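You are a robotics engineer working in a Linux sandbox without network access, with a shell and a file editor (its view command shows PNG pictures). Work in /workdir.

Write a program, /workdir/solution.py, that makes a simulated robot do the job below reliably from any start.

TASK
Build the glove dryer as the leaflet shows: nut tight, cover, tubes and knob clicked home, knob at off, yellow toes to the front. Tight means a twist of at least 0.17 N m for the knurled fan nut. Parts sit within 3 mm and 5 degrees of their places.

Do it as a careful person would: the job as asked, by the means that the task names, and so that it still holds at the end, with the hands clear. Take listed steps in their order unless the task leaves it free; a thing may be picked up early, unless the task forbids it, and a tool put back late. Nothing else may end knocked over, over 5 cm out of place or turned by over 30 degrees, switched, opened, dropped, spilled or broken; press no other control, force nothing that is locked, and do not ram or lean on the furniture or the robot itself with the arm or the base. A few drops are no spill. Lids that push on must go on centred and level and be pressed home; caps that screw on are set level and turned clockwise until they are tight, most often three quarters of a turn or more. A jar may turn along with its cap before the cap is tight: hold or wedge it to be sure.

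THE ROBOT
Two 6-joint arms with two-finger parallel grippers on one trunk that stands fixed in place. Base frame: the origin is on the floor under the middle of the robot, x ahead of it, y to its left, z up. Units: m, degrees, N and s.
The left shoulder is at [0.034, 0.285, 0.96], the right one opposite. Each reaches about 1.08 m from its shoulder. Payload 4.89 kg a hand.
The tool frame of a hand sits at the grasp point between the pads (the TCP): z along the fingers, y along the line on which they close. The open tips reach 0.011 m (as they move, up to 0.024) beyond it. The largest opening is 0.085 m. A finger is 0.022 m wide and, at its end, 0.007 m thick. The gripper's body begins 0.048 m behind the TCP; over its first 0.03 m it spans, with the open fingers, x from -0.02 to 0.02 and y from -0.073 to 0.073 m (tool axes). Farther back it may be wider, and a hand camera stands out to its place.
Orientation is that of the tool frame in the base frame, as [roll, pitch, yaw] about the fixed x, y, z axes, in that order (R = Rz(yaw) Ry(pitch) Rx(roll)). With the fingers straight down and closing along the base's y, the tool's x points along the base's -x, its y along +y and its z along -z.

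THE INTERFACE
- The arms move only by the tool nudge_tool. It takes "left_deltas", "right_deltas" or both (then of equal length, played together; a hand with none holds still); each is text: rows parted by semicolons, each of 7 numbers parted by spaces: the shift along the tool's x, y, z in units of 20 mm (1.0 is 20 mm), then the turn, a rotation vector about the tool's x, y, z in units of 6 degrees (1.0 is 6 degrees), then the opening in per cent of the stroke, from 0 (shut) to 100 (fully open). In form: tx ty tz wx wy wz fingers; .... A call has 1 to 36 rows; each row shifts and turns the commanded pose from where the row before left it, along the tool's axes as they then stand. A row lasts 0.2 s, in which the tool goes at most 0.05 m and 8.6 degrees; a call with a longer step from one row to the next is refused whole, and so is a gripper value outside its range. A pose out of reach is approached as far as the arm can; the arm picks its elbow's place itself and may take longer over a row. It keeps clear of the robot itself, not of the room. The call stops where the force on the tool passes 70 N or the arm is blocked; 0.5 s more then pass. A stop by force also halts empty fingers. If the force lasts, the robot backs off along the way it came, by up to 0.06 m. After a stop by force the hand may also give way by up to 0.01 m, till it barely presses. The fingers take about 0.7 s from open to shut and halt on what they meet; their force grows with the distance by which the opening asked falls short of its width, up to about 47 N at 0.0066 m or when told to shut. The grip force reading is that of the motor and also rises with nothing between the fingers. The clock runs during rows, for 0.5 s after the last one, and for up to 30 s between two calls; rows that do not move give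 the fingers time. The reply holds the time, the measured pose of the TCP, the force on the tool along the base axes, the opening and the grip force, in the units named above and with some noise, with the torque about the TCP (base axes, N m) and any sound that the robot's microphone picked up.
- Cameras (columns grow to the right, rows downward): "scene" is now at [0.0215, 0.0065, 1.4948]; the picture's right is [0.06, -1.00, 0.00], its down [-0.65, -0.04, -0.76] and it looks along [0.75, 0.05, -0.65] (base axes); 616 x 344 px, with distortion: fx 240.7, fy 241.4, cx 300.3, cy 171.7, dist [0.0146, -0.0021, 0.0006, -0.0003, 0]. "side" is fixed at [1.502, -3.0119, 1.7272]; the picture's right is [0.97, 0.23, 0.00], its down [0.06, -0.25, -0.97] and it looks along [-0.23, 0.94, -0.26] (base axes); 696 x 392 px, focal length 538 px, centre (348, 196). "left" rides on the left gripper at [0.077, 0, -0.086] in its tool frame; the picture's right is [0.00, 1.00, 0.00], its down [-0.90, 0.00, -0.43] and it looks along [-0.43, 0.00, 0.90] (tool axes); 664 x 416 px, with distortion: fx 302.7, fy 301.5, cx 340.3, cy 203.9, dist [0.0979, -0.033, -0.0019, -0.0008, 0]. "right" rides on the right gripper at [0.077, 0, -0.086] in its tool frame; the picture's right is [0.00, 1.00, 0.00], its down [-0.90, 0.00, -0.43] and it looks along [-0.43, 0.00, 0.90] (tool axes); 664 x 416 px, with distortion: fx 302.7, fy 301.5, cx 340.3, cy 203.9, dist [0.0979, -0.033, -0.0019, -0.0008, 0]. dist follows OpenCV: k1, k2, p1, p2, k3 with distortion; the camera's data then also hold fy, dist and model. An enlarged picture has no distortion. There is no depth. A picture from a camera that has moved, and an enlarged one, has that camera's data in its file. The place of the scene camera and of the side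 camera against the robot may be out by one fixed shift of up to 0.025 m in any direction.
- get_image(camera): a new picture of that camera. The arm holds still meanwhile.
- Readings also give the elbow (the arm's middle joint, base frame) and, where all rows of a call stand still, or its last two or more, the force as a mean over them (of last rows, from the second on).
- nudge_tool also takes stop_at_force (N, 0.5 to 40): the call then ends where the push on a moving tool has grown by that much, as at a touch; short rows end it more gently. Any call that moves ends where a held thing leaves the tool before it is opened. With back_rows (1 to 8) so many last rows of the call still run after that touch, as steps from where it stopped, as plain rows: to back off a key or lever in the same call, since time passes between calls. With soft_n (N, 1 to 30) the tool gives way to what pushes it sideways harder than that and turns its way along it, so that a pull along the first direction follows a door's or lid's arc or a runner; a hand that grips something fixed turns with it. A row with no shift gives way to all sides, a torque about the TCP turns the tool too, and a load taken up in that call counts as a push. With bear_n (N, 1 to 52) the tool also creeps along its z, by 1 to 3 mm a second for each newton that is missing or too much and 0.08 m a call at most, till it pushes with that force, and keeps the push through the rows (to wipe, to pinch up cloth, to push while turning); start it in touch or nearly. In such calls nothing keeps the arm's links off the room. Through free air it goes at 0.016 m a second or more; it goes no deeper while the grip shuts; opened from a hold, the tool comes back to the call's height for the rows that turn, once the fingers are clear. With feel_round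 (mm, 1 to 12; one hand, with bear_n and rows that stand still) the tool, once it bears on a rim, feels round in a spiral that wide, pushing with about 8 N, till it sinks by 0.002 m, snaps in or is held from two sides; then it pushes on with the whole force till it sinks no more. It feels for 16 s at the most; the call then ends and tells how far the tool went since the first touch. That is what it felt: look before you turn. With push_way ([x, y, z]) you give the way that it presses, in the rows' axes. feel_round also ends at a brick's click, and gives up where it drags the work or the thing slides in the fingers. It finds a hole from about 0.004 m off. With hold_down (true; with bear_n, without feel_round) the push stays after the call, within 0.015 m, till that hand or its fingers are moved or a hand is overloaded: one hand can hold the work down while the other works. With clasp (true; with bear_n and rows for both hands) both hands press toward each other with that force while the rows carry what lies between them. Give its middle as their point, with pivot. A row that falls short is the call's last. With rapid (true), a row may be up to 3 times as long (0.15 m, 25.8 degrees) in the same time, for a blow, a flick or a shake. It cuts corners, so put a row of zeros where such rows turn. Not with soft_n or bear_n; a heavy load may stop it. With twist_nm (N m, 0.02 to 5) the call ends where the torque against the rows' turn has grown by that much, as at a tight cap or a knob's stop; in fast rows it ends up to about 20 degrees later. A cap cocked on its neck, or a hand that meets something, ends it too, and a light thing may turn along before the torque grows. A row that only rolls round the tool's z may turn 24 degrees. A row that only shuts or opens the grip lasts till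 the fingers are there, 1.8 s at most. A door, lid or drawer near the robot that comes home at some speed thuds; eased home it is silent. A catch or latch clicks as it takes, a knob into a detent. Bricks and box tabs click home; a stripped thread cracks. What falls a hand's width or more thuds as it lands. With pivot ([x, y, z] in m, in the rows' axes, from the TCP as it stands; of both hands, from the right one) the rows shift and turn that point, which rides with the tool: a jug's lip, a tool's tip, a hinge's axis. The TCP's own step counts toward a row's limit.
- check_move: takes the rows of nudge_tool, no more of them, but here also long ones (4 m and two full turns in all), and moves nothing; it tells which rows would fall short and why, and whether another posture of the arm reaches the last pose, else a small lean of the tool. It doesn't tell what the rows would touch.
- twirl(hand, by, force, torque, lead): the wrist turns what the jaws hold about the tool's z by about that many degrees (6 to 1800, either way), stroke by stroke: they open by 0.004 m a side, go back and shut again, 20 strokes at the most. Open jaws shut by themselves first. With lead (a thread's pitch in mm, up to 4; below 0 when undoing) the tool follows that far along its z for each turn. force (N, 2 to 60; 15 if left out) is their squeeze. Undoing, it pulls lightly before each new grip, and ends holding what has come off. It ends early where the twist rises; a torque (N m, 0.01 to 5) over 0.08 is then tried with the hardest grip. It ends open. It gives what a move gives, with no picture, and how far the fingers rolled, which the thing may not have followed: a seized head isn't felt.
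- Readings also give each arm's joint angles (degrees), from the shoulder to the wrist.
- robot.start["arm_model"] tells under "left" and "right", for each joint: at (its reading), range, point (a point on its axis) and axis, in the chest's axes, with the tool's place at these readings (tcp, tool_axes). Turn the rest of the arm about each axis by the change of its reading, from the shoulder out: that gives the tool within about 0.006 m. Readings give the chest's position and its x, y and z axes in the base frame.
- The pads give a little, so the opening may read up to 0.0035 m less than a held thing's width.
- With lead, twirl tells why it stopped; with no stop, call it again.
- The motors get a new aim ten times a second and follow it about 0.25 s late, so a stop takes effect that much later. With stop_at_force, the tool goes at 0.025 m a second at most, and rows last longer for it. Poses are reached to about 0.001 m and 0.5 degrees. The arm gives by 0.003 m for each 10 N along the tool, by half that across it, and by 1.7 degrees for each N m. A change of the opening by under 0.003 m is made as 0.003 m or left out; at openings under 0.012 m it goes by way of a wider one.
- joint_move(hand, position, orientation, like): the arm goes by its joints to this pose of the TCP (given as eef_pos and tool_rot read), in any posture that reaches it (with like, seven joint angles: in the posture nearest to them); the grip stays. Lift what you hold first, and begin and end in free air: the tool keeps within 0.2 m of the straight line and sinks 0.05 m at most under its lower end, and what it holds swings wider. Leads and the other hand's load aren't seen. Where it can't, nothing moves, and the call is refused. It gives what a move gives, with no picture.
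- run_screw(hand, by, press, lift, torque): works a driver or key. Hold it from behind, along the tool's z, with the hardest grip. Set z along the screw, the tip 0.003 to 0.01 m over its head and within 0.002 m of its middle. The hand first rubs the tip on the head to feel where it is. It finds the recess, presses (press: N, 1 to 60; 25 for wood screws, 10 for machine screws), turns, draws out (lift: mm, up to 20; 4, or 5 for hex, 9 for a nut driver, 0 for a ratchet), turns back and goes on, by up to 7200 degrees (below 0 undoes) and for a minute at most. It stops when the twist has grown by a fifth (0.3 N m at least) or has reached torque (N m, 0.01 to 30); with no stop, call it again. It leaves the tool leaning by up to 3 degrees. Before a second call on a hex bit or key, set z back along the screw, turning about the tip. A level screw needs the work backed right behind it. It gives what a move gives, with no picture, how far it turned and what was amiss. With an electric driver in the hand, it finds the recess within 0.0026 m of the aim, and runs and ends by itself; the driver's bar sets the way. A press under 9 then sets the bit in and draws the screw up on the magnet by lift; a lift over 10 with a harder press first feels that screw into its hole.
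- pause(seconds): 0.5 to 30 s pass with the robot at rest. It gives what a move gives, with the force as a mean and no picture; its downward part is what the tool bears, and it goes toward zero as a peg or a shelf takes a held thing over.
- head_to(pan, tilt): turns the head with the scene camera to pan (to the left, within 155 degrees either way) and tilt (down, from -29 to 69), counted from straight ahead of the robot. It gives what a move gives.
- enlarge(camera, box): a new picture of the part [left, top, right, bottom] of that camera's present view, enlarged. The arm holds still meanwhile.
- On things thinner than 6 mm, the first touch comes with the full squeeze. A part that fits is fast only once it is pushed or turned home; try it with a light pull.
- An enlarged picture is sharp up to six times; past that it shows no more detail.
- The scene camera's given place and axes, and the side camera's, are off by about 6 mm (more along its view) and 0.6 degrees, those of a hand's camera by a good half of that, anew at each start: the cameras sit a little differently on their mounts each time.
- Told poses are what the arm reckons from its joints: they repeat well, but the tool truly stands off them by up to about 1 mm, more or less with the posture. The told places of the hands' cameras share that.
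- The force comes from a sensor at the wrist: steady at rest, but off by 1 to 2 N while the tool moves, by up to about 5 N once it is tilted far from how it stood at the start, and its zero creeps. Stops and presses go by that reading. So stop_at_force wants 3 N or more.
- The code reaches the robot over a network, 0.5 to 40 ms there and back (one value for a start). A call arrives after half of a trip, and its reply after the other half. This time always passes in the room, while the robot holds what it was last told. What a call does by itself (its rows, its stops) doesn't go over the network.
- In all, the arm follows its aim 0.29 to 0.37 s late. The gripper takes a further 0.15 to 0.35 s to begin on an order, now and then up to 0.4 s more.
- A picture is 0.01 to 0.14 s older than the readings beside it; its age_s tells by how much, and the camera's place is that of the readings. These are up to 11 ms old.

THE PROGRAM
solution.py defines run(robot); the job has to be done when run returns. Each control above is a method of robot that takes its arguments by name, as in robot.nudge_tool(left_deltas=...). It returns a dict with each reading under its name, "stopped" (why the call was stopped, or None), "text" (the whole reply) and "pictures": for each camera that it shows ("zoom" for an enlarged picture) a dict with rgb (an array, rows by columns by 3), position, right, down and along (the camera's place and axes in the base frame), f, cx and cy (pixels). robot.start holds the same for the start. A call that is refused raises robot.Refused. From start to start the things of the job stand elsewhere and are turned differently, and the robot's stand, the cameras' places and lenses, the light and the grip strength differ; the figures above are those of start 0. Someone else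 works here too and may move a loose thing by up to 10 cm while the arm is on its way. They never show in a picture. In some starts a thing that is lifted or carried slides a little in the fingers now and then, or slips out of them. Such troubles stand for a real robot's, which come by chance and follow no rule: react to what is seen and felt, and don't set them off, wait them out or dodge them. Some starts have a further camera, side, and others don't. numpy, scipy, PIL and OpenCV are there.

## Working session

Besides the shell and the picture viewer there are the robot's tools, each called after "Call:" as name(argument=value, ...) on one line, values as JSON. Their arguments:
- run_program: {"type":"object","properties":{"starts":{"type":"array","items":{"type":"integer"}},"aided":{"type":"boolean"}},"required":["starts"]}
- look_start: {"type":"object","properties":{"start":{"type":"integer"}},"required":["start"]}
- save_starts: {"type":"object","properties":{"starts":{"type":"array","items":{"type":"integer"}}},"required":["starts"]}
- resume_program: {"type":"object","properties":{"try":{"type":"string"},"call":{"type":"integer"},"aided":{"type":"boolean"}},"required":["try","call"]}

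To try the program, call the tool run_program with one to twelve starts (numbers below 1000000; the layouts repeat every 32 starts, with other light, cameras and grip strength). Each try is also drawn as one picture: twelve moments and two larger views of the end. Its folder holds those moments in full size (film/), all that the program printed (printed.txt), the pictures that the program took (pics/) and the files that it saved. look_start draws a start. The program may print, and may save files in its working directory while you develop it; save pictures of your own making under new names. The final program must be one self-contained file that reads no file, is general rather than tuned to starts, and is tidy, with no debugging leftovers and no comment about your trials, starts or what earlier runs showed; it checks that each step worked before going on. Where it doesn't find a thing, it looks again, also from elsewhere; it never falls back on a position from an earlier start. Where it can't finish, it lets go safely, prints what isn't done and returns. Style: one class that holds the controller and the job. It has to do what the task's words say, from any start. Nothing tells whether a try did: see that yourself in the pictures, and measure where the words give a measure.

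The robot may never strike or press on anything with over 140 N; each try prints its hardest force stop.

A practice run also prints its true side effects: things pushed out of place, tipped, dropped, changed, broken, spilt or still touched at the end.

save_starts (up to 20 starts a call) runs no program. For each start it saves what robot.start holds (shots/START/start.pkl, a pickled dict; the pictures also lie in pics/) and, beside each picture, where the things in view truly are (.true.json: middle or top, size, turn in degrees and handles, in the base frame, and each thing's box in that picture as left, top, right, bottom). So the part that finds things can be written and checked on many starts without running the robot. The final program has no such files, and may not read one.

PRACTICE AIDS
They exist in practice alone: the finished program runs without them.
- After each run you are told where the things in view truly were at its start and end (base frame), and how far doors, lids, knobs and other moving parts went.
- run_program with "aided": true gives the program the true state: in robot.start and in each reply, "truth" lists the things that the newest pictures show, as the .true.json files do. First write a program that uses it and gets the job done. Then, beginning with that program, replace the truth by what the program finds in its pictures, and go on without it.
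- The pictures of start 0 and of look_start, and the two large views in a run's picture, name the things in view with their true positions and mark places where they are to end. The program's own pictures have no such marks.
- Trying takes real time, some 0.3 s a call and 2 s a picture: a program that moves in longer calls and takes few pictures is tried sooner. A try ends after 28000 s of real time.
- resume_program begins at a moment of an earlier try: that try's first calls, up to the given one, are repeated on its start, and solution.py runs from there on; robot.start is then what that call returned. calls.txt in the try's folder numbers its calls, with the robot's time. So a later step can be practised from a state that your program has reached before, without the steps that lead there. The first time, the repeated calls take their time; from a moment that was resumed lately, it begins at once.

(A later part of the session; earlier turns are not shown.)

```bash
cd /workdir && cat > /tmp/tr.py <<'E'
import json,glob,pickle
for s in range(32):
    th={}
    for f in glob.glob(f'shots/{s}/pics/*.true.json'):
        for t in json.load(open(f))['things']:
            th[(t['name'],tuple(t['centre']))]=t
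    d=pickle.load(open(f'shots/{s}/start.pkl','rb'))
    print('==',s,d['left_eef_pos'],d['right_eef_pos'],d['chest position'],d['head pan, tilt'],len(th))
    if s<6:
      for k in sorted(th):
        t=th[k]; print('   ',t['name'],t['centre'],t['size'],t['yaw'],t['tilt'],t['foot_top_z'],{a:b for a,b in t.items() if a not in('name','centre','size','yaw','tilt','foot_top_z','box')})
    else:
      for k in sorted(th):
        t=th[k]
        if 'base' in t['name'] or 'tube' in t['name']: print('   ',t['name'],t['centre'],t['size'],t['yaw'],t['tilt'],t['foot_top_z'])
E
python3 /tmp/tr.py
```

```text
== 0 [0.5837, 0.1815, 1.0123] [0.5293, -0.185, 1.0997] [0.0, -0.0, 0.9599] [3.5, 40.9] 16
    air filter [0.728, 0.401, 0.759] [0.058, 0.058, 0.038] 95.0 0 [0.74, 0.778] {}
    boot nozzle [0.748, 0.219, 0.77] [0.044, 0.074, 0.06] 150.0 0 [0.74, 0.8] {}
    boot nozzle [0.814, -0.444, 0.77] [0.044, 0.074, 0.06] 122.0 0 [0.74, 0.8] {}
    fan [0.661, 0.283, 0.749] [0.042, 0.04, 0.018] -28.0 0 [0.74, 0.758] {}
    fan cover [0.73, -0.287, 0.77] [0.067, 0.066, 0.061] -179.0 0 [0.74, 0.801] {}
    glove dryer base [0.881, -0.188, 0.787] [0.3, 0.2, 0.094] -90.0 0 [0.74, 0.834] {}
    glove nozzle [0.72, -0.428, 0.781] [0.054, 0.044, 0.083] -69.0 0 [0.74, 0.823] {}
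    glove nozzle [0.837, 0.019, 0.781] [0.054, 0.044, 0.083] 79.0 0 [0.74, 0.823] {}
    knurled fan nut [0.713, -0.015, 0.745] [0.025, 0.024, 0.011] 147.0 0 [0.74, 0.751] {}
    long air tube [0.988, 0.259, 0.758] [0.036, 0.036, 0.14] -174.0 90 [0.74, 0.776] {}
    scent cartridge [0.857, 0.11, 0.76] [0.036, 0.016, 0.04] -65.0 0 [0.74, 0.78] {}
    seal collar [0.646, 0.467, 0.746] [0.048, 0.048, 0.012] -117.0 0 [0.74, 0.752] {}
    seal collar [0.748, 0.113, 0.746] [0.048, 0.048, 0.012] 139.0 0 [0.74, 0.752] {}
    seal collar [0.815, 0.326, 0.746] [0.048, 0.048, 0.012] -125.0 0 [0.74, 0.752] {}
    seal collar [0.918, 0.093, 0.746] [0.048, 0.048, 0.012] 14.0 0 [0.74, 0.752] {}
    timer knob [0.733, -0.19, 0.748] [0.031, 0.029, 0.016] -44.0 0 [0.74, 0.756] {}
== 1 [0.5574, 0.3031, 1.0795] [0.6172, -0.1948, 1.0586] [0.0001, 0.0001, 0.9601] [-0.2, 41.3] 16
    air filter [0.763, 0.453, 0.759] [0.058, 0.058, 0.038] 170.0 0 [0.74, 0.778] {}
    boot nozzle [0.712, 0.327, 0.77] [0.044, 0.074, 0.06] -62.0 0 [0.74, 0.8] {}
    boot nozzle [0.759, -0.291, 0.77] [0.044, 0.074, 0.06] 94.0 0 [0.74, 0.8] {}
    fan [0.887, 0.138, 0.749] [0.042, 0.04, 0.018] -4.0 0 [0.74, 0.758] {}
    fan cover [0.736, -0.207, 0.77] [0.067, 0.066, 0.061] -178.0 0 [0.74, 0.801] {}
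    glove dryer base [0.89, -0.078, 0.787] [0.3, 0.2, 0.094] -89.0 0 [0.74, 0.834] {}
    glove nozzle [0.675, -0.366, 0.781] [0.054, 0.044, 0.083] 109.0 0 [0.74, 0.823] {}
    glove nozzle [0.996, 0.177, 0.781] [0.054, 0.044, 0.083] 113.0 0 [0.74, 0.823] {}
    knurled fan nut [0.688, 0.055, 0.745] [0.025, 0.024, 0.011] -165.0 0 [0.74, 0.751] {}
    long air tube [0.959, 0.369, 0.758] [0.036, 0.036, 0.14] -167.0 90 [0.74, 0.776] {}
    scent cartridge [0.667, 0.157, 0.76] [0.036, 0.016, 0.04] 35.0 0 [0.74, 0.78] {}
    seal collar [0.747, 0.236, 0.746] [0.048, 0.048, 0.012] -28.0 0 [0.74, 0.752] {}
    seal collar [0.871, 0.452, 0.746] [0.048, 0.048, 0.012] -74.0 0 [0.74, 0.752] {}
    seal collar [0.881, 0.244, 0.746] [0.048, 0.048, 0.012] -80.0 0 [0.74, 0.752] {}
    seal collar [1.035, 0.303, 0.746] [0.048, 0.048, 0.012] -140.0 0 [0.74, 0.752] {}
    timer knob [0.736, 0.044, 0.748] [0.031, 0.029, 0.016] -90.0 0 [0.74, 0.756] {}
== 2 [0.5416, 0.145, 1.0819] [0.5846, -0.3739, 1.0236] [-0.0001, -0.0001, 0.96] [-5.6, 49.2] 16
    air filter [0.457, 0.017, 0.759] [0.058, 0.058, 0.038] 114.0 0 [0.74, 0.778] {}
    boot nozzle [0.419, 0.138, 0.77] [0.044, 0.074, 0.06] 30.0 0 [0.74, 0.8] {}
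    boot nozzle [0.998, -0.423, 0.77] [0.044, 0.074, 0.06] 0.0 0 [0.74, 0.8] {}
    fan [0.758, -0.366, 0.749] [0.042, 0.04, 0.018] 126.0 0 [0.74, 0.758] {}
    fan cover [0.85, -0.429, 0.77] [0.067, 0.066, 0.061] -142.0 0 [0.74, 0.801] {}
    glove dryer base [0.88, -0.215, 0.787] [0.3, 0.2, 0.094] -45.0 0 [0.74, 0.834] {}
    glove nozzle [0.865, 0.028, 0.781] [0.054, 0.044, 0.083] 140.0 0 [0.74, 0.823] {}
    glove nozzle [0.912, -0.518, 0.781] [0.054, 0.044, 0.083] -178.0 0 [0.74, 0.823] {}
    knurled fan nut [0.653, -0.302, 0.745] [0.025, 0.024, 0.011] -121.0 0 [0.74, 0.751] {}
    long air tube [0.617, 0.218, 0.81] [0.036, 0.036, 0.14] -119.0 0 [0.74, 0.88] {}
    scent cartridge [0.688, -0.042, 0.76] [0.036, 0.016, 0.04] 47.0 0 [0.74, 0.78] {}
    seal collar [0.555, -0.142, 0.746] [0.048, 0.048, 0.012] -116.0 0 [0.74, 0.752] {}
    seal collar [0.587, 0.32, 0.746] [0.048, 0.048, 0.012] 72.0 0 [0.74, 0.752] {}
    seal collar [0.6, 0.013, 0.746] [0.048, 0.048, 0.012] -166.0 0 [0.74, 0.752] {}
    seal collar [0.75, 0.07, 0.746] [0.048, 0.048, 0.012] -121.0 0 [0.74, 0.752] {}
    timer knob [0.73, -0.284, 0.748] [0.031, 0.029, 0.016] 13.0 0 [0.74, 0.756] {}
== 3 [0.599, 0.2557, 1.0833] [0.6371, -0.2581, 1.0425] [0.0001, 0.0001, 0.9599] [3.0, 43.1] 16
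    air filter [0.786, 0.43, 0.759] [0.058, 0.058, 0.038] 17.0 0 [0.74, 0.778] {}
    boot nozzle [0.724, 0.351, 0.77] [0.044, 0.074, 0.06] -95.0 0 [0.74, 0.8] {}
    boot nozzle [0.864, -0.42, 0.77] [0.044, 0.074, 0.06] 73.0 0 [0.74, 0.8] {}
    fan [0.665, 0.092, 0.749] [0.042, 0.04, 0.018] -61.0 0 [0.74, 0.758] {}
    fan cover [0.669, -0.275, 0.77] [0.067, 0.066, 0.061] 168.0 0 [0.74, 0.801] {}
    glove dryer base [0.87, -0.175, 0.787] [0.3, 0.2, 0.094] -90.0 0 [0.74, 0.834] {}
    glove nozzle [0.698, -0.36, 0.781] [0.054, 0.044, 0.083] 160.0 0 [0.74, 0.823] {}
    glove nozzle [0.744, 0.06, 0.781] [0.054, 0.044, 0.083] -117.0 0 [0.74, 0.823] {}
    knurled fan nut [0.671, -0.023, 0.745] [0.025, 0.024, 0.011] -166.0 0 [0.74, 0.751] {}
    long air tube [0.959, 0.341, 0.758] [0.036, 0.036, 0.14] -135.0 90 [0.74, 0.776] {}
    scent cartridge [0.723, -0.173, 0.76] [0.036, 0.016, 0.04] -60.0 0 [0.74, 0.78] {}
    seal collar [0.662, 0.232, 0.746] [0.048, 0.048, 0.012] 124.0 0 [0.74, 0.752] {}
    seal collar [0.755, 0.243, 0.746] [0.048, 0.048, 0.012] -114.0 0 [0.74, 0.752] {}
    seal collar [0.819, 0.056, 0.746] [0.048, 0.048, 0.012] 4.0 0 [0.74, 0.752] {}
    seal collar [0.859, 0.164, 0.746] [0.048, 0.048, 0.012] -37.0 0 [0.74, 0.752] {}
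    timer knob [0.665, -0.175, 0.748] [0.031, 0.029, 0.016] 11.0 0 [0.74, 0.756] {}
== 4 [0.6225, 0.1922, 1.015] [0.5008, -0.2521, 1.1073] [-0.0001, 0.0, 0.9602] [-3.2, 41.9] 16
    air filter [0.829, 0.322, 0.759] [0.058, 0.058, 0.038] -45.0 0 [0.74, 0.778] {}
    boot nozzle [0.788, -0.433, 0.77] [0.044, 0.074, 0.06] -101.0 0 [0.74, 0.8] {}
    boot nozzle [0.942, 0.359, 0.77] [0.044, 0.074, 0.06] 163.0 0 [0.74, 0.8] {}
    fan [0.871, 0.06, 0.749] [0.042, 0.04, 0.018] 8.0 0 [0.74, 0.758] {}
    fan cover [0.718, -0.228, 0.77] [0.067, 0.066, 0.061] 80.0 0 [0.74, 0.801] {}
    glove dryer base [0.909, -0.158, 0.787] [0.3, 0.2, 0.094] -98.0 0 [0.74, 0.834] {}
    glove nozzle [0.696, -0.448, 0.781] [0.054, 0.044, 0.083] 134.0 0 [0.74, 0.823] {}
    glove nozzle [1.044, 0.147, 0.781] [0.054, 0.044, 0.083] -118.0 0 [0.74, 0.823] {}
    knurled fan nut [0.732, 0.046, 0.745] [0.025, 0.024, 0.011] 160.0 0 [0.74, 0.751] {}
    long air tube [1.071, 0.343, 0.758] [0.036, 0.036, 0.14] 85.0 90 [0.74, 0.776] {}
    scent cartridge [0.876, 0.13, 0.76] [0.036, 0.016, 0.04] 121.0 0 [0.74, 0.78] {}
    seal collar [0.669, 0.346, 0.746] [0.048, 0.048, 0.012] 82.0 0 [0.74, 0.752] {}
    seal collar [0.685, 0.116, 0.746] [0.048, 0.048, 0.012] -60.0 0 [0.74, 0.752] {}
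    seal collar [0.8, 0.125, 0.746] [0.048, 0.048, 0.012] -83.0 0 [0.74, 0.752] {}
    seal collar [0.814, 0.43, 0.746] [0.048, 0.048, 0.012] -12.0 0 [0.74, 0.752] {}
    timer knob [0.747, -0.007, 0.748] [0.031, 0.029, 0.016] -72.0 0 [0.74, 0.756] {}
== 5 [0.6139, 0.3004, 1.0833] [0.6395, -0.3345, 1.0112] [0.0001, 0.0001, 0.96] [3.6, 43.6] 16
    air filter [0.717, 0.269, 0.759] [0.058, 0.058, 0.038] -19.0 0 [0.74, 0.778] {}
    boot nozzle [0.697, -0.181, 0.77] [0.044, 0.074, 0.06] 58.0 0 [0.74, 0.8] {}
    boot nozzle [0.722, 0.139, 0.77] [0.044, 0.074, 0.06] 51.0 0 [0.74, 0.8] {}
    fan [0.994, 0.052, 0.749] [0.042, 0.04, 0.018] 65.0 0 [0.74, 0.758] {}
    fan cover [0.712, -0.327, 0.77] [0.067, 0.066, 0.061] 166.0 0 [0.74, 0.801] {}
    glove dryer base [0.892, -0.157, 0.787] [0.3, 0.2, 0.094] -93.0 0 [0.74, 0.834] {}
    glove nozzle [0.78, -0.411, 0.781] [0.054, 0.044, 0.083] 168.0 0 [0.74, 0.823] {}
    glove nozzle [0.879, 0.395, 0.781] [0.054, 0.044, 0.083] 124.0 0 [0.74, 0.823] {}
    knurled fan nut [0.674, -0.002, 0.745] [0.025, 0.024, 0.011] 103.0 0 [0.74, 0.751] {}
    long air tube [0.863, 0.303, 0.81] [0.036, 0.036, 0.14] -179.0 0 [0.74, 0.88] {}
    scent cartridge [0.83, 0.044, 0.76] [0.036, 0.016, 0.04] 25.0 0 [0.74, 0.78] {}
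    seal collar [0.632, 0.39, 0.746] [0.048, 0.048, 0.012] -108.0 0 [0.74, 0.752] {}
    seal collar [0.834, 0.111, 0.746] [0.048, 0.048, 0.012] -97.0 0 [0.74, 0.752] {}
    seal collar [0.909, 0.052, 0.746] [0.048, 0.048, 0.012] 80.0 0 [0.74, 0.752] {}
    seal collar [1.012, 0.161, 0.746] [0.048, 0.048, 0.012] 16.0 0 [0.74, 0.752] {}
    timer knob [0.662, -0.104, 0.748] [0.031, 0.029, 0.016] -39.0 0 [0.74, 0.756] {}
== 6 [0.506, 0.2414, 1.0653] [0.7058, -0.3707, 1.0274] [0.0, -0.0001, 0.96] [-3.4, 42.3] 16
    glove dryer base [0.887, -0.176, 0.787] [0.3, 0.2, 0.094] 74.0 0 [0.74, 0.834]
    long air tube [0.867, 0.343, 0.758] [0.036, 0.036, 0.14] -108.0 90 [0.74, 0.776]
== 7 [0.5382, 0.1568, 1.0338] [0.5707, -0.308, 1.0212] [0.0001, -0.0001, 0.9599] [-3.4, 42.9] 16
    glove dryer base [0.872, -0.173, 0.787] [0.3, 0.2, 0.094] -90.0 0 [0.74, 0.834]
    long air tube [1.038, 0.162, 0.81] [0.036, 0.036, 0.14] 167.0 0 [0.74, 0.88]
== 8 [0.5518, 0.228, 1.0584] [0.6088, -0.2523, 1.0445] [-0.0, -0.0, 0.9599] [-0.8, 41.4] 16
    glove dryer base [0.866, -0.182, 0.787] [0.3, 0.2, 0.094] 92.0 0 [0.74, 0.834]
    long air tube [0.957, 0.367, 0.758] [0.036, 0.036, 0.14] -173.0 90 [0.74, 0.776]
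== 9 [0.5679, 0.204, 1.0666] [0.5318, -0.1761, 1.1117] [-0.0001, 0.0, 0.9601] [-0.9, 42.3] 16
    glove dryer base [0.861, -0.204, 0.787] [0.3, 0.2, 0.094] 89.0 0 [0.74, 0.834]
    long air tube [0.971, 0.281, 0.81] [0.036, 0.036, 0.14] 165.0 0 [0.74, 0.88]
== 10 [0.6733, 0.3038, 1.01] [0.6283, -0.3, 1.0071] [0.0, -0.0, 0.9601] [0.3, 40.7] 16
    glove dryer base [0.866, -0.127, 0.787] [0.3, 0.2, 0.094] -87.0 0 [0.74, 0.834]
    long air tube [0.936, 0.313, 0.81] [0.036, 0.036, 0.14] 170.0 0 [0.74, 0.88]
== 11 [0.5685, 0.2145, 1.0897] [0.5515, -0.3499, 1.029] [0.0001, 0.0, 0.9598] [-1.1, 42.2] 16
    glove dryer base [0.854, -0.208, 0.787] [0.3, 0.2, 0.094] -91.0 0 [0.74, 0.834]
    long air tube [0.976, 0.221, 0.758] [0.036, 0.036, 0.14] -166.0 90 [0.74, 0.776]
== 12 [0.6839, 0.3116, 1.0295] [0.5907, -0.1937, 1.0078] [0.0001, -0.0, 0.96] [3.0, 43.1] 16
    glove dryer base [0.895, -0.173, 0.787] [0.3, 0.2, 0.094] -90.0 0 [0.74, 0.834]
    long air tube [0.882, 0.312, 0.81] [0.036, 0.036, 0.14] -158.0 0 [0.74, 0.88]
== 13 [0.663, 0.1816, 1.0369] [0.6637, -0.3406, 1.0089] [0.0001, -0.0001, 0.9601] [-2.1, 42.6] 16
    glove dryer base [0.887, -0.153, 0.787] [0.3, 0.2, 0.094] -89.0 0 [0.74, 0.834]
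    long air tube [0.939, 0.286, 0.81] [0.036, 0.036, 0.14] 165.0 0 [0.74, 0.88]
== 14 [0.5183, 0.2131, 1.1125] [0.6207, -0.2243, 1.0146] [-0.0001, 0.0001, 0.9599] [3.4, 42.5] 16
    glove dryer base [0.926, -0.143, 0.787] [0.3, 0.2, 0.094] 86.0 0 [0.74, 0.834]
    long air tube [1.011, 0.327, 0.758] [0.036, 0.036, 0.14] -29.0 90 [0.74, 0.776]
== 15 [0.5667, 0.268, 1.0588] [0.5149, -0.2205, 1.0772] [-0.0001, 0.0, 0.9601] [1.3, 45.3] 16
    glove dryer base [0.88, -0.178, 0.787] [0.3, 0.2, 0.094] -91.0 0 [0.74, 0.834]
    long air tube [1.016, 0.264, 0.758] [0.036, 0.036, 0.14] 34.0 90 [0.74, 0.776]
== 16 [0.555, 0.2217, 1.067] [0.5127, -0.2275, 1.1092] [-0.0001, 0.0001, 0.9602] [0.0, 42.7] 16
    glove dryer base [0.898, -0.163, 0.787] [0.3, 0.2, 0.094] -91.0 0 [0.74, 0.834]
    long air tube [0.878, 0.342, 0.758] [0.036, 0.036, 0.14] 96.0 90 [0.74, 0.776]
== 17 [0.5338, 0.1709, 1.0992] [0.4923, -0.2667, 1.1106] [0.0001, 0.0002, 0.9598] [3.7, 45.8] 16
    glove dryer base [0.883, -0.185, 0.787] [0.3, 0.2, 0.094] -93.0 0 [0.74, 0.834]
    long air tube [0.967, 0.336, 0.758] [0.036, 0.036, 0.14] -147.0 90 [0.74, 0.776]
== 18 [0.5274, 0.1899, 1.079] [0.648, -0.2845, 1.0329] [-0.0, 0.0001, 0.9601] [-2.0, 43.9] 16
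    glove dryer base [0.867, -0.184, 0.787] [0.3, 0.2, 0.094] -95.0 0 [0.74, 0.834]
    long air tube [1.008, 0.259, 0.758] [0.036, 0.036, 0.14] 21.0 90 [0.74, 0.776]Traceback (most recent call last):
  File "/tmp/tr.py", line 8, in <module>
    print('==',s,d['left_eef_pos'],d['right_eef_pos'],d['chest position'],d['head pan, tilt'],len(th))
                                                                          ~^^^^^^^^^^^^^^^^^^
KeyError: 'head pan, tilt'
```

Call:
look_start(start=1)

```text
t: 0.0
left_eef_pos: [0.5574, 0.3031, 1.0795]
left_tool_rot: [-180.0, 0.0, -180.0]
left_contact_force: [0.0, 0.0, 0.0]
left_wrist_torque: [0.0, 0.0, 0.0]
left_grip_width: 0.0853
left_grasp_force: 0.0
left_joint angles: [-2.0, 0.8, 0.0, 98.5, 99.3, 90.0, -2.0]
left_elbow: [0.066, 0.413, 1.385]
right_eef_pos: [0.6172, -0.1948, 1.0586]
right_tool_rot: [180.0, 0.0, 180.0]
right_contact_force: [0.0, 0.0, 0.0]
right_wrist_torque: [0.0, 0.0, 0.0]
right_grip_width: 0.0853
right_grasp_force: 0.0
right_joint angles: [9.2, 13.7, 0.0, 86.9, 100.6, 90.0, 9.2]
right_elbow: [0.158, -0.3969, 1.3728]
chest position: [0.0001, 0.0001, 0.9601]
chest axes: [[1.0, -0.0004, 0.0], [0.0004, 1.0, 0.0], [0.0, 0.0, 1.0]]
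head pan, tilt: [-0.2, 41.3]
pictures: runs/003_start1/pics/000_scene.png, runs/003_start1/pics/000_right.png, runs/003_start1/pics/000_left.png, runs/003_start1/pics/000_side.png
```

```bash
cd /workdir && cat > /tmp/tr.py <<'E'
import json,glob,pickle
for s in range(18,32):
    th={}
    for f in glob.glob(f'shots/{s}/pics/*.true.json'):
        for t in json.load(open(f))['things']:
            th[(t['name'],tuple(t['centre']))]=t
    d=pickle.load(open(f'shots/{s}/start.pkl','rb'))
    print('==',s,d['left_eef_pos'],d['right_eef_pos'],d['chest position'],d.get('head pan, tilt'),len(th))
    for k in sorted(th):
        t=th[k]
        if 'base' in t['name'] or 'tube' in t['name']: print('   ',t['name'],t['centre'],t['size'],t['yaw'],t['tilt'],t['foot_top_z'])
d=pickle.load(open(f'shots/19/start.pkl','rb'))
print(d['text']); print(d.keys())
for s in range(32):
    d=pickle.load(open(f'shots/{s}/start.pkl','rb'))
    print(s,[(c,p['rgb'].shape[:2],p['f'],p['position'] if c=='scene' else '') for c,p in d['pictures'].items()])
E
python3 /tmp/tr.py
cat > solution.py <<'E'
import numpy as np
def run(robot):
    r = robot.enlarge(camera='scene', box=[255, 75, 365, 155])
    print(r['text'])
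    print({k:v for k,v in r['pictures']['zoom'].items() if k!='rgb'}, r['pictures']['zoom']['rgb'].shape)
    r = robot.enlarge(camera='scene', box=[265, 85, 310, 125])
    r = robot.enlarge(camera='scene', box=[300, 85, 355, 125])
    r = robot.enlarge(camera='scene', box=[180, 130, 440, 230])
    print([m for m in dir(robot) if not m.startswith('_')])
E
```

```text
== 18 [0.5274, 0.1899, 1.079] [0.648, -0.2845, 1.0329] [-0.0, 0.0001, 0.9601] [-2.0, 43.9] 16
    glove dryer base [0.867, -0.184, 0.787] [0.3, 0.2, 0.094] -95.0 0 [0.74, 0.834]
    long air tube [1.008, 0.259, 0.758] [0.036, 0.036, 0.14] 21.0 90 [0.74, 0.776]
== 19 [0.5388, 0.1521, 1.0642] [0.5536, -0.2859, 1.0881] [0.0, 0.0, 0.9599] None 16
    glove dryer base [0.888, -0.187, 0.787] [0.3, 0.2, 0.094] -86.0 0 [0.74, 0.834]
    long air tube [0.949, 0.269, 0.758] [0.036, 0.036, 0.14] -176.0 90 [0.74, 0.776]
== 20 [0.5538, 0.2144, 1.1037] [0.5705, -0.2244, 1.0717] [0.0001, 0.0001, 0.9599] [6.7, 41.8] 16
    glove dryer base [0.871, -0.089, 0.787] [0.3, 0.2, 0.094] -94.0 0 [0.74, 0.834]
    long air tube [1.001, 0.335, 0.81] [0.036, 0.036, 0.14] 166.0 0 [0.74, 0.88]
== 21 [0.5829, 0.269, 1.0959] [0.558, -0.2576, 1.0213] [-0.0, 0.0, 0.9601] [-8.3, 36.4] 16
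    glove dryer base [0.903, -0.14, 0.787] [0.3, 0.2, 0.094] 101.0 0 [0.74, 0.834]
    long air tube [0.927, 0.336, 0.758] [0.036, 0.036, 0.14] -25.0 90 [0.74, 0.776]
== 22 [0.7079, 0.3669, 1.0222] [0.5422, -0.1411, 1.0436] [0.0, 0.0, 0.9599] [14.1, 36.2] 16
    glove dryer base [0.881, -0.119, 0.787] [0.3, 0.2, 0.094] -90.0 0 [0.74, 0.834]
    long air tube [0.936, 0.332, 0.758] [0.036, 0.036, 0.14] -112.0 90 [0.74, 0.776]
== 23 [0.5591, 0.197, 1.0979] [0.6748, -0.345, 1.0422] [-0.0, 0.0, 0.96] [-4.5, 43.4] 16
    glove dryer base [0.87, -0.175, 0.787] [0.3, 0.2, 0.094] -90.0 0 [0.74, 0.834]
    long air tube [0.956, 0.314, 0.81] [0.036, 0.036, 0.14] 167.0 0 [0.74, 0.88]
== 24 [0.5996, 0.2501, 1.0595] [0.6113, -0.2859, 1.0693] [-0.0001, -0.0002, 0.9599] [0.1, 41.7] 16
    glove dryer base [0.895, -0.158, 0.787] [0.3, 0.2, 0.094] -87.0 0 [0.74, 0.834]
    long air tube [1.0, 0.264, 0.758] [0.036, 0.036, 0.14] -32.0 90 [0.74, 0.776]
== 25 [0.5397, 0.1514, 1.0458] [0.5195, -0.2105, 1.0469] [-0.0001, 0.0, 0.9599] [-0.1, 42.1] 16
    glove dryer base [0.918, -0.185, 0.787] [0.3, 0.2, 0.094] -85.0 0 [0.74, 0.834]
    long air tube [1.024, 0.226, 0.81] [0.036, 0.036, 0.14] 158.0 0 [0.74, 0.88]
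== 26 [0.5204, 0.2089, 1.08] [0.6953, -0.2543, 1.0033] [-0.0, 0.0001, 0.9599] [4.0, 43.2] 16
    glove dryer base [0.867, -0.069, 0.787] [0.3, 0.2, 0.094] -93.0 0 [0.74, 0.834]
    long air tube [0.999, 0.37, 0.758] [0.036, 0.036, 0.14] 133.0 90 [0.74, 0.776]
== 27 [0.4985, 0.2566, 1.0867] [0.7129, -0.3332, 1.0298] [-0.0, 0.0, 0.9597] [2.5, 43.4] 16
    glove dryer base [0.897, -0.085, 0.787] [0.3, 0.2, 0.094] -103.0 0 [0.74, 0.834]
    long air tube [0.923, 0.428, 0.758] [0.036, 0.036, 0.14] -150.0 90 [0.74, 0.776]
== 28 [0.5066, 0.2402, 1.0323] [0.5491, -0.2709, 1.0841] [0.0001, -0.0001, 0.96] [-1.8, 42.2] 16
    glove dryer base [0.856, -0.193, 0.787] [0.3, 0.2, 0.094] -93.0 0 [0.74, 0.834]
    long air tube [0.849, -0.409, 0.81] [0.036, 0.036, 0.14] -174.0 0 [0.74, 0.88]
    long air tube [1.003, 0.295, 0.81] [0.036, 0.036, 0.14] 177.0 0 [0.74, 0.88]
== 29 [0.5534, 0.2366, 1.0554] [0.624, -0.2154, 1.1134] [0.0001, -0.0001, 0.9599] [-5.1, 42.8] 16
    glove dryer base [0.937, -0.21, 0.787] [0.3, 0.2, 0.094] 177.0 0 [0.74, 0.834]
    long air tube [0.968, 0.185, 0.758] [0.036, 0.036, 0.14] -95.0 90 [0.74, 0.776]
== 30 [0.5361, 0.1635, 1.1058] [0.5599, -0.2202, 1.0123] [0.0001, -0.0001, 0.9599] [-1.8, 43.3] 16
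    glove dryer base [0.908, -0.161, 0.787] [0.3, 0.2, 0.094] -81.0 0 [0.74, 0.834]
    long air tube [0.969, 0.335, 0.758] [0.036, 0.036, 0.14] 23.0 90 [0.74, 0.776]
== 31 [0.6575, 0.3716, 1.1127] [0.6251, -0.2503, 1.1126] [-0.0, 0.0002, 0.96] [16.4, 33.9] 16
    glove dryer base [0.87, -0.075, 0.787] [0.3, 0.2, 0.094] -90.0 0 [0.74, 0.834]
    long air tube [0.877, 0.41, 0.81] [0.036, 0.036, 0.14] 159.0 0 [0.74, 0.88]
t: 0.0
left_eef_pos: [0.5388, 0.1521, 1.0642]
left_tool_rot: [-179.9, -0.1, -180.0]
left_contact_force: [0.0, 0.0, 0.0]
left_wrist_torque: [0.0, 0.0, 0.0]
left_grip_width: 0.0852
left_grasp_force: 0.1
left_joint angles: [15.0, 6.4, 0.0, 94.8, 101.1, 89.9, 15.1]
left_elbow: [0.1039, 0.4009, 1.3818]
right_eef_pos: [0.5536, -0.2859, 1.0881]
right_tool_rot: [-180.0, 0.0, -180.0]
right_contact_force: [0.0, 0.0, 0.0]
right_wrist_torque: [0.0, 0.0, 0.0]
right_grip_width: 0.0852
right_grasp_force: 0.0
right_joint angles: [0.1, 0.8, 0.0, 97.3, 98.1, 90.0, 0.1]
right_elbow: [0.0651, -0.4131, 1.385]
chest position: [0.0, 0.0, 0.9599]
chest axes: [[1.0, -0.0004, 0.0], [0.0004, 1.0, 0.0], [0.0, 0.0, 1.0]]
dict_keys(['stopped', 'text', 't', 'left_eef_pos', 'left_tool_rot', 'left_contact_force', 'left_wrist_torque', 'left_grip_width', 'left_grasp_force', 'left_joint angles', 'left_elbow', 'right_eef_pos', 'right_tool_rot', 'right_contact_force', 'right_wrist_torque', 'right_grip_width', 'right_grasp_force', 'right_joint angles', 'right_elbow', 'chest position', 'chest axes', 'pictures', 'arm_model'])
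0 [('scene', (344, 616), 240.7, array([0.0215, 0.0065, 1.4948])), ('right', (416, 664), 302.7, ''), ('left', (416, 664), 302.7, ''), ('side', (392, 696), 538.5, '')]
1 [('scene', (344, 616), 281.8, array([ 2.1300e-02, -5.0000e-04,  1.4941e+00])), ('right', (416, 664), 302.7, ''), ('left', (416, 664), 302.7, ''), ('side', (392, 696), 522.9, '')]
2 [('scene', (344, 616), 214.0, array([ 0.0114, -0.0096,  1.4799])), ('right', (416, 664), 302.7, ''), ('left', (416, 664), 302.7, ''), ('side', (392, 696), 538.5, '')]
3 [('scene', (344, 616), 236.7, array([0.0191, 0.0055, 1.4906])), ('right', (416, 664), 302.7, ''), ('left', (416, 664), 302.7, '')]
4 [('scene', (344, 616), 250.5, array([ 0.0205, -0.0061,  1.493 ])), ('right', (416, 664), 302.7, ''), ('left', (416, 664), 302.7, ''), ('side', (392, 696), 538.5, '')]
5 [('scene', (344, 616), 235.6, array([0.0185, 0.0066, 1.4897])), ('right', (416, 664), 302.7, ''), ('left', (416, 664), 302.7, ''), ('side', (392, 696), 515.3, '')]
6 [('scene', (344, 616), 238.1, array([ 0.0201, -0.0062,  1.4922])), ('right', (416, 664), 302.7, ''), ('left', (416, 664), 302.7, ''), ('side', (392, 696), 538.5, '')]
7 [('scene', (344, 616), 278.4, array([ 0.0194, -0.0062,  1.4911])), ('right', (416, 664), 302.7, ''), ('left', (416, 664), 302.7, ''), ('side', (392, 696), 286.4, '')]
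8 [('scene', (344, 616), 218.3, array([ 0.0212, -0.0016,  1.4939])), ('right', (416, 664), 302.7, ''), ('left', (416, 664), 302.7, '')]
9 [('scene', (344, 616), 215.7, array([ 0.0201, -0.0016,  1.4921])), ('right', (416, 664), 302.7, ''), ('left', (416, 664), 302.7, ''), ('side', (392, 696), 538.5, '')]
10 [('scene', (344, 616), 209.1, array([2.2000e-02, 7.0000e-04, 1.4952e+00])), ('right', (416, 664), 302.7, ''), ('left', (416, 664), 302.7, ''), ('side', (392, 696), 538.5, '')]
11 [('scene', (344, 616), 262.1, array([ 0.0202, -0.002 ,  1.4923])), ('right', (416, 664), 302.7, ''), ('left', (416, 664), 302.7, '')]
12 [('scene', (344, 616), 237.6, array([0.0191, 0.0054, 1.4906])), ('right', (416, 664), 302.7, ''), ('left', (416, 664), 302.7, ''), ('side', (392, 696), 262.5, '')]
13 [('scene', (344, 616), 275.8, array([ 0.0199, -0.0039,  1.4916])), ('right', (416, 664), 302.7, ''), ('left', (416, 664), 302.7, '')]
14 [('scene', (344, 616), 232.9, array([0.0198, 0.0062, 1.4918])), ('right', (416, 664), 302.7, ''), ('left', (416, 664), 302.7, ''), ('side', (392, 696), 378.5, '')]
15 [('scene', (344, 616), 238.7, array([0.0168, 0.0023, 1.4868])), ('right', (416, 664), 302.7, ''), ('left', (416, 664), 302.7, ''), ('side', (392, 696), 538.5, '')]
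16 [('scene', (344, 616), 275.1, array([ 0.0197, -0.    ,  1.4915])), ('right', (416, 664), 302.7, ''), ('left', (416, 664), 302.7, ''), ('side', (392, 696), 229.9, '')]
17 [('scene', (344, 616), 248.1, array([0.016 , 0.0066, 1.4858])), ('right', (416, 664), 302.7, ''), ('left', (416, 664), 302.7, ''), ('side', (392, 696), 241.7, '')]
18 [('scene', (344, 616), 293.7, array([ 0.0184, -0.0036,  1.4893])), ('right', (416, 664), 302.7, ''), ('left', (416, 664), 302.7, ''), ('side', (392, 696), 538.5, '')]
19 [('scene', (344, 616), 326.6, array([-0.5596,  3.425 ,  2.2275])), ('right', (416, 664), 302.7, ''), ('left', (416, 664), 302.7, ''), ('side', (392, 696), 538.5, '')]
20 [('scene', (344, 616), 256.7, array([0.02  , 0.0125, 1.4931])), ('right', (416, 664), 302.7, ''), ('left', (416, 664), 302.7, ''), ('side', (392, 696), 538.5, '')]
21 [('scene', (344, 616), 286.8, array([ 0.0249, -0.0161,  1.5035])), ('right', (416, 664), 302.7, ''), ('left', (416, 664), 302.7, ''), ('side', (392, 696), 538.5, '')]
22 [('scene', (344, 616), 239.6, array([0.0229, 0.0273, 1.5037])), ('right', (416, 664), 302.7, ''), ('left', (416, 664), 302.7, ''), ('side', (392, 696), 260.4, '')]
23 [('scene', (344, 616), 259.6, array([ 0.0186, -0.0083,  1.4901])), ('right', (416, 664), 302.7, ''), ('left', (416, 664), 302.7, ''), ('side', (392, 696), 256.1, '')]
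24 [('scene', (344, 616), 221.2, array([2.0800e-02, 2.0000e-04, 1.4932e+00])), ('right', (416, 664), 302.7, ''), ('left', (416, 664), 302.7, ''), ('side', (392, 696), 538.5, '')]
25 [('scene', (344, 616), 221.3, array([ 2.0400e-02, -2.0000e-04,  1.4925e+00])), ('right', (416, 664), 302.7, ''), ('left', (416, 664), 302.7, ''), ('side', (392, 696), 262.8, '')]
26 [('scene', (344, 616), 238.8, array([0.0189, 0.0073, 1.4904])), ('right', (416, 664), 302.7, ''), ('left', (416, 664), 302.7, ''), ('side', (392, 696), 508.3, '')]
27 [('scene', (344, 616), 211.5, array([0.0189, 0.0046, 1.4901])), ('right', (416, 664), 302.7, ''), ('left', (416, 664), 302.7, ''), ('side', (392, 696), 538.5, '')]
28 [('scene', (344, 616), 218.7, array([ 0.0203, -0.0033,  1.4924])), ('right', (416, 664), 302.7, ''), ('left', (416, 664), 302.7, ''), ('side', (392, 696), 279.5, '')]
29 [('scene', (344, 616), 260.9, array([ 0.0192, -0.0095,  1.4912])), ('right', (416, 664), 302.7, ''), ('left', (416, 664), 302.7, ''), ('side', (392, 696), 538.5, '')]
30 [('scene', (344, 616), 263.6, array([ 0.019 , -0.0034,  1.4903])), ('right', (416, 664), 302.7, ''), ('left', (416, 664), 302.7, ''), ('side', (392, 696), 538.5, '')]
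31 [('scene', (344, 616), 249.1, array([0.0236, 0.0324, 1.5082])), ('right', (416, 664), 302.7, ''), ('left', (416, 664), 302.7, ''), ('side', (392, 696), 538.5, '')]
```

Call:
run_program(starts=[0])

```text
start 0: the program ran to its end; ended at 0 s after 4 calls; force stops 0; side effects: none; picture: runs/004_start0/film.png
truly, at the start (base frame, m): glove dryer base middle [0.881, -0.188, 0.787], turned -90.0 degrees; fan middle [0.661, 0.283, 0.749], turned -28.0 degrees; air filter middle [0.728, 0.401, 0.759], turned 95.0 degrees; scent cartridge middle [0.857, 0.11, 0.76], turned -65.0 degrees; seal collar middle [0.646, 0.467, 0.746], turned -117.0 degrees; boot nozzle middle [0.748, 0.219, 0.77], turned 150.0 degrees; seal collar middle [0.918, 0.093, 0.746], turned 14.0 degrees; boot nozzle middle [0.814, -0.444, 0.77], turned 122.0 degrees; seal collar middle [0.748, 0.113, 0.746], turned 139.0 degrees; glove nozzle middle [0.837, 0.019, 0.781], turned 79.0 degrees; seal collar middle [0.815, 0.326, 0.746], turned -125.0 degrees; glove nozzle middle [0.72, -0.428, 0.781], turned -69.0 degrees; knurled fan nut middle [0.713, -0.015, 0.745], turned 147.0 degrees; fan cover middle [0.73, -0.287, 0.77], turned -179.0 degrees; timer knob middle [0.733, -0.19, 0.748], turned -44.0 degrees; long air tube middle [0.988, 0.259, 0.758], turned -174.0 degrees
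truly, at the end (base frame, m): glove dryer base middle [0.881, -0.188, 0.787], turned -90.0 degrees; fan middle [0.661, 0.283, 0.749], turned -28.0 degrees; air filter middle [0.728, 0.401, 0.759], turned 95.0 degrees; scent cartridge middle [0.857, 0.11, 0.76], turned -65.0 degrees; seal collar middle [0.646, 0.467, 0.746], turned -117.0 degrees; boot nozzle middle [0.748, 0.219, 0.77], turned 150.0 degrees; seal collar middle [0.918, 0.093, 0.746], turned 14.0 degrees; boot nozzle middle [0.814, -0.444, 0.77], turned 122.0 degrees; seal collar middle [0.748, 0.113, 0.746], turned 139.0 degrees; glove nozzle middle [0.837, 0.019, 0.781], turned 79.0 degrees; seal collar middle [0.815, 0.326, 0.746], turned -125.0 degrees; glove nozzle middle [0.72, -0.428, 0.781], turned -69.0 degrees; knurled fan nut middle [0.713, -0.015, 0.745], turned 147.0 degrees; fan cover middle [0.73, -0.287, 0.77], turned -179.0 degrees; timer knob middle [0.733, -0.19, 0.748], turned -44.0 degrees; long air tube middle [0.988, 0.259, 0.758], turned -174.0 degrees
4.35 times; it has an f, cx and cy of its own
{'position': array([0.0215, 0.0065, 1.4948]), 'right': array([ 0.0605, -0.9982,  0.    ]), 'down': array([-0.6535, -0.0396, -0.7559]), 'along': array([ 0.7545,  0.0458, -0.6547]), 'f': 1046.8, 'cx': 265.7, 'cy': 418.7, 'age_s': 0.037} (346, 616, 3)
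['Refused', 'start']
```

```bash
cd /workdir && ls -R runs/004_start0; cat runs/004_start0/calls.txt; cat runs/004_start0/printed.txt
```

```text
runs/004_start0:
calls.txt
film
film.png
pics
printed.txt
solution.py

runs/004_start0/film:
00_0s.png
01_0s.png
02_0s.png
03_0s.png
04_0s.png
05_0s.png
06_0s.png
07_0s.png
08_0s.png
09_0s.png
10_0s.png
11_0s.png

runs/004_start0/pics:
000_left.json
000_left.png
000_right.json
000_right.png
000_scene.json
000_scene.png
000_side.json
000_side.png
001_zoom.json
001_zoom.png
002_zoom.json
002_zoom.png
003_zoom.json
003_zoom.png
004_zoom.json
004_zoom.png
1 0.1 s enlarge
2 0.1 s enlarge
3 0.1 s enlarge
4 0.2 s enlarge
4.35 times; it has an f, cx and cy of its own
{'position': array([0.0215, 0.0065, 1.4948]), 'right': array([ 0.0605, -0.9982,  0.    ]), 'down': array([-0.6535, -0.0396, -0.7559]), 'along': array([ 0.7545,  0.0458, -0.6547]), 'f': 1046.8, 'cx': 265.7, 'cy': 418.7, 'age_s': 0.037} (346, 616, 3)
['Refused', 'start']
```

View /workdir/runs/004_start0/film.png

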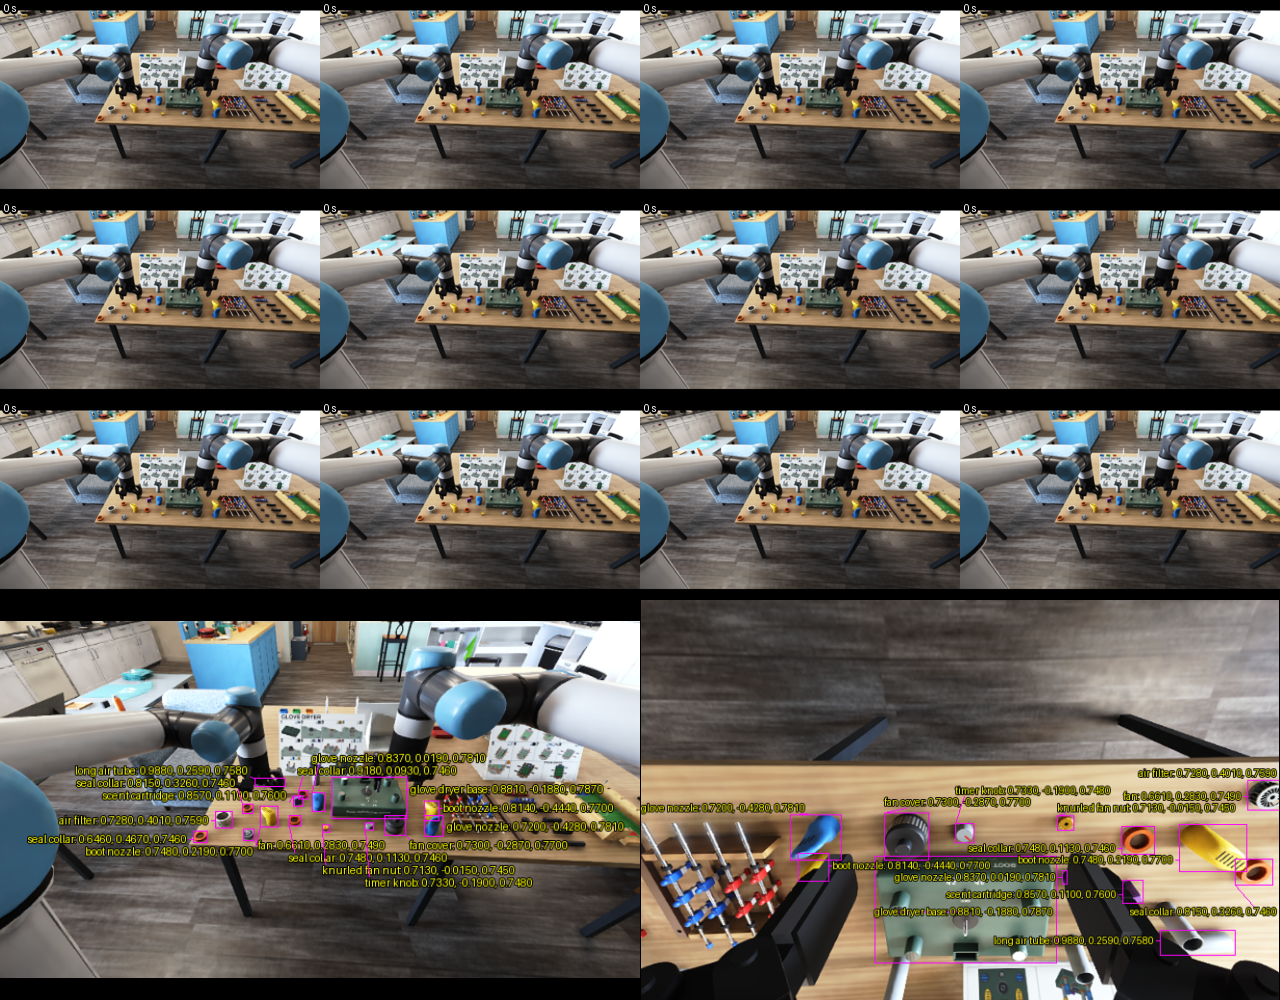

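```bash
cd /workdir && python3 -c "
from PIL import Image
ims=[Image.open(f'runs/004_start0/pics/00{i}_zoom.png') for i in (1,2,3,4)]
W=Image.new('RGB',(616*2,346*2))
for i,im in enumerate(ims): W.paste(im,((i%2)*616,(i//2)*346))
W=W.resize((1848,1038),Image.LANCZOS); W.save('/tmp/a.png')"
```

```text
(no output)
```

View /tmp/a.png

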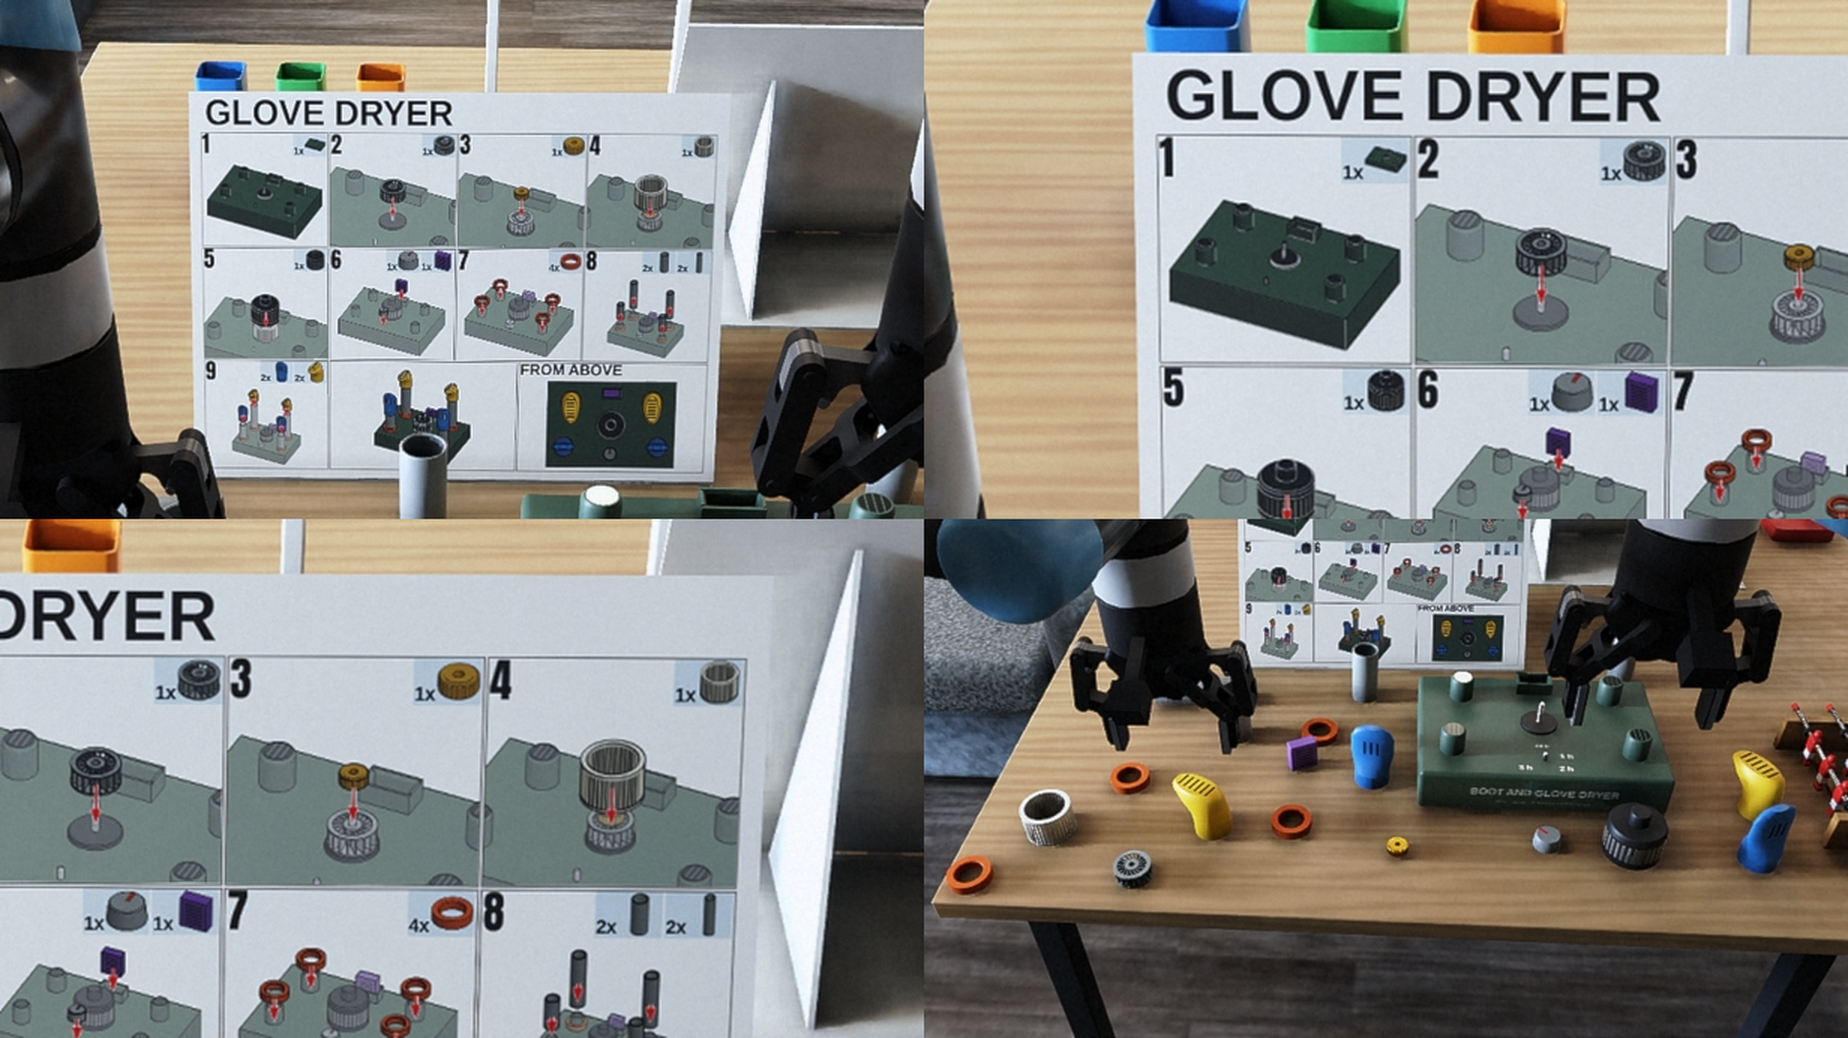

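```bash
cd /workdir && cat > /tmp/m.py <<'E'
import pickle,cv2,numpy as np
for k in range(2):
    tiles=[]
    for s in range(16*k,16*k+16):
        d=pickle.load(open(f'shots/{s}/start.pkl','rb'))
        p=d['pictures']['scene']; im=p['rgb']
        P=np.array([0.85,0,0.75])-p['position']
        z=P@p['along']; u=p['cx']+p['f']*(P@p['right'])/z; v=p['cy']+p['f']*(P@p['down'])/z
        sc=430/p['f']*z/1.05
        M=np.array([[sc,0,240-sc*u],[0,sc,150-sc*v]])
        t=cv2.warpAffine(im,M,(480,270),flags=cv2.INTER_CUBIC)
        cv2.putText(t,str(s),(5,20),0,0.7,(255,0,255),2)
        tiles.append(t)
    W=np.vstack([np.hstack(tiles[i*4:i*4+4]) for i in range(4)])
    cv2.imwrite(f'/tmp/m{k}.png',W[...,::-1])
E
python3 /tmp/m.py
```

```text
(no output)
```

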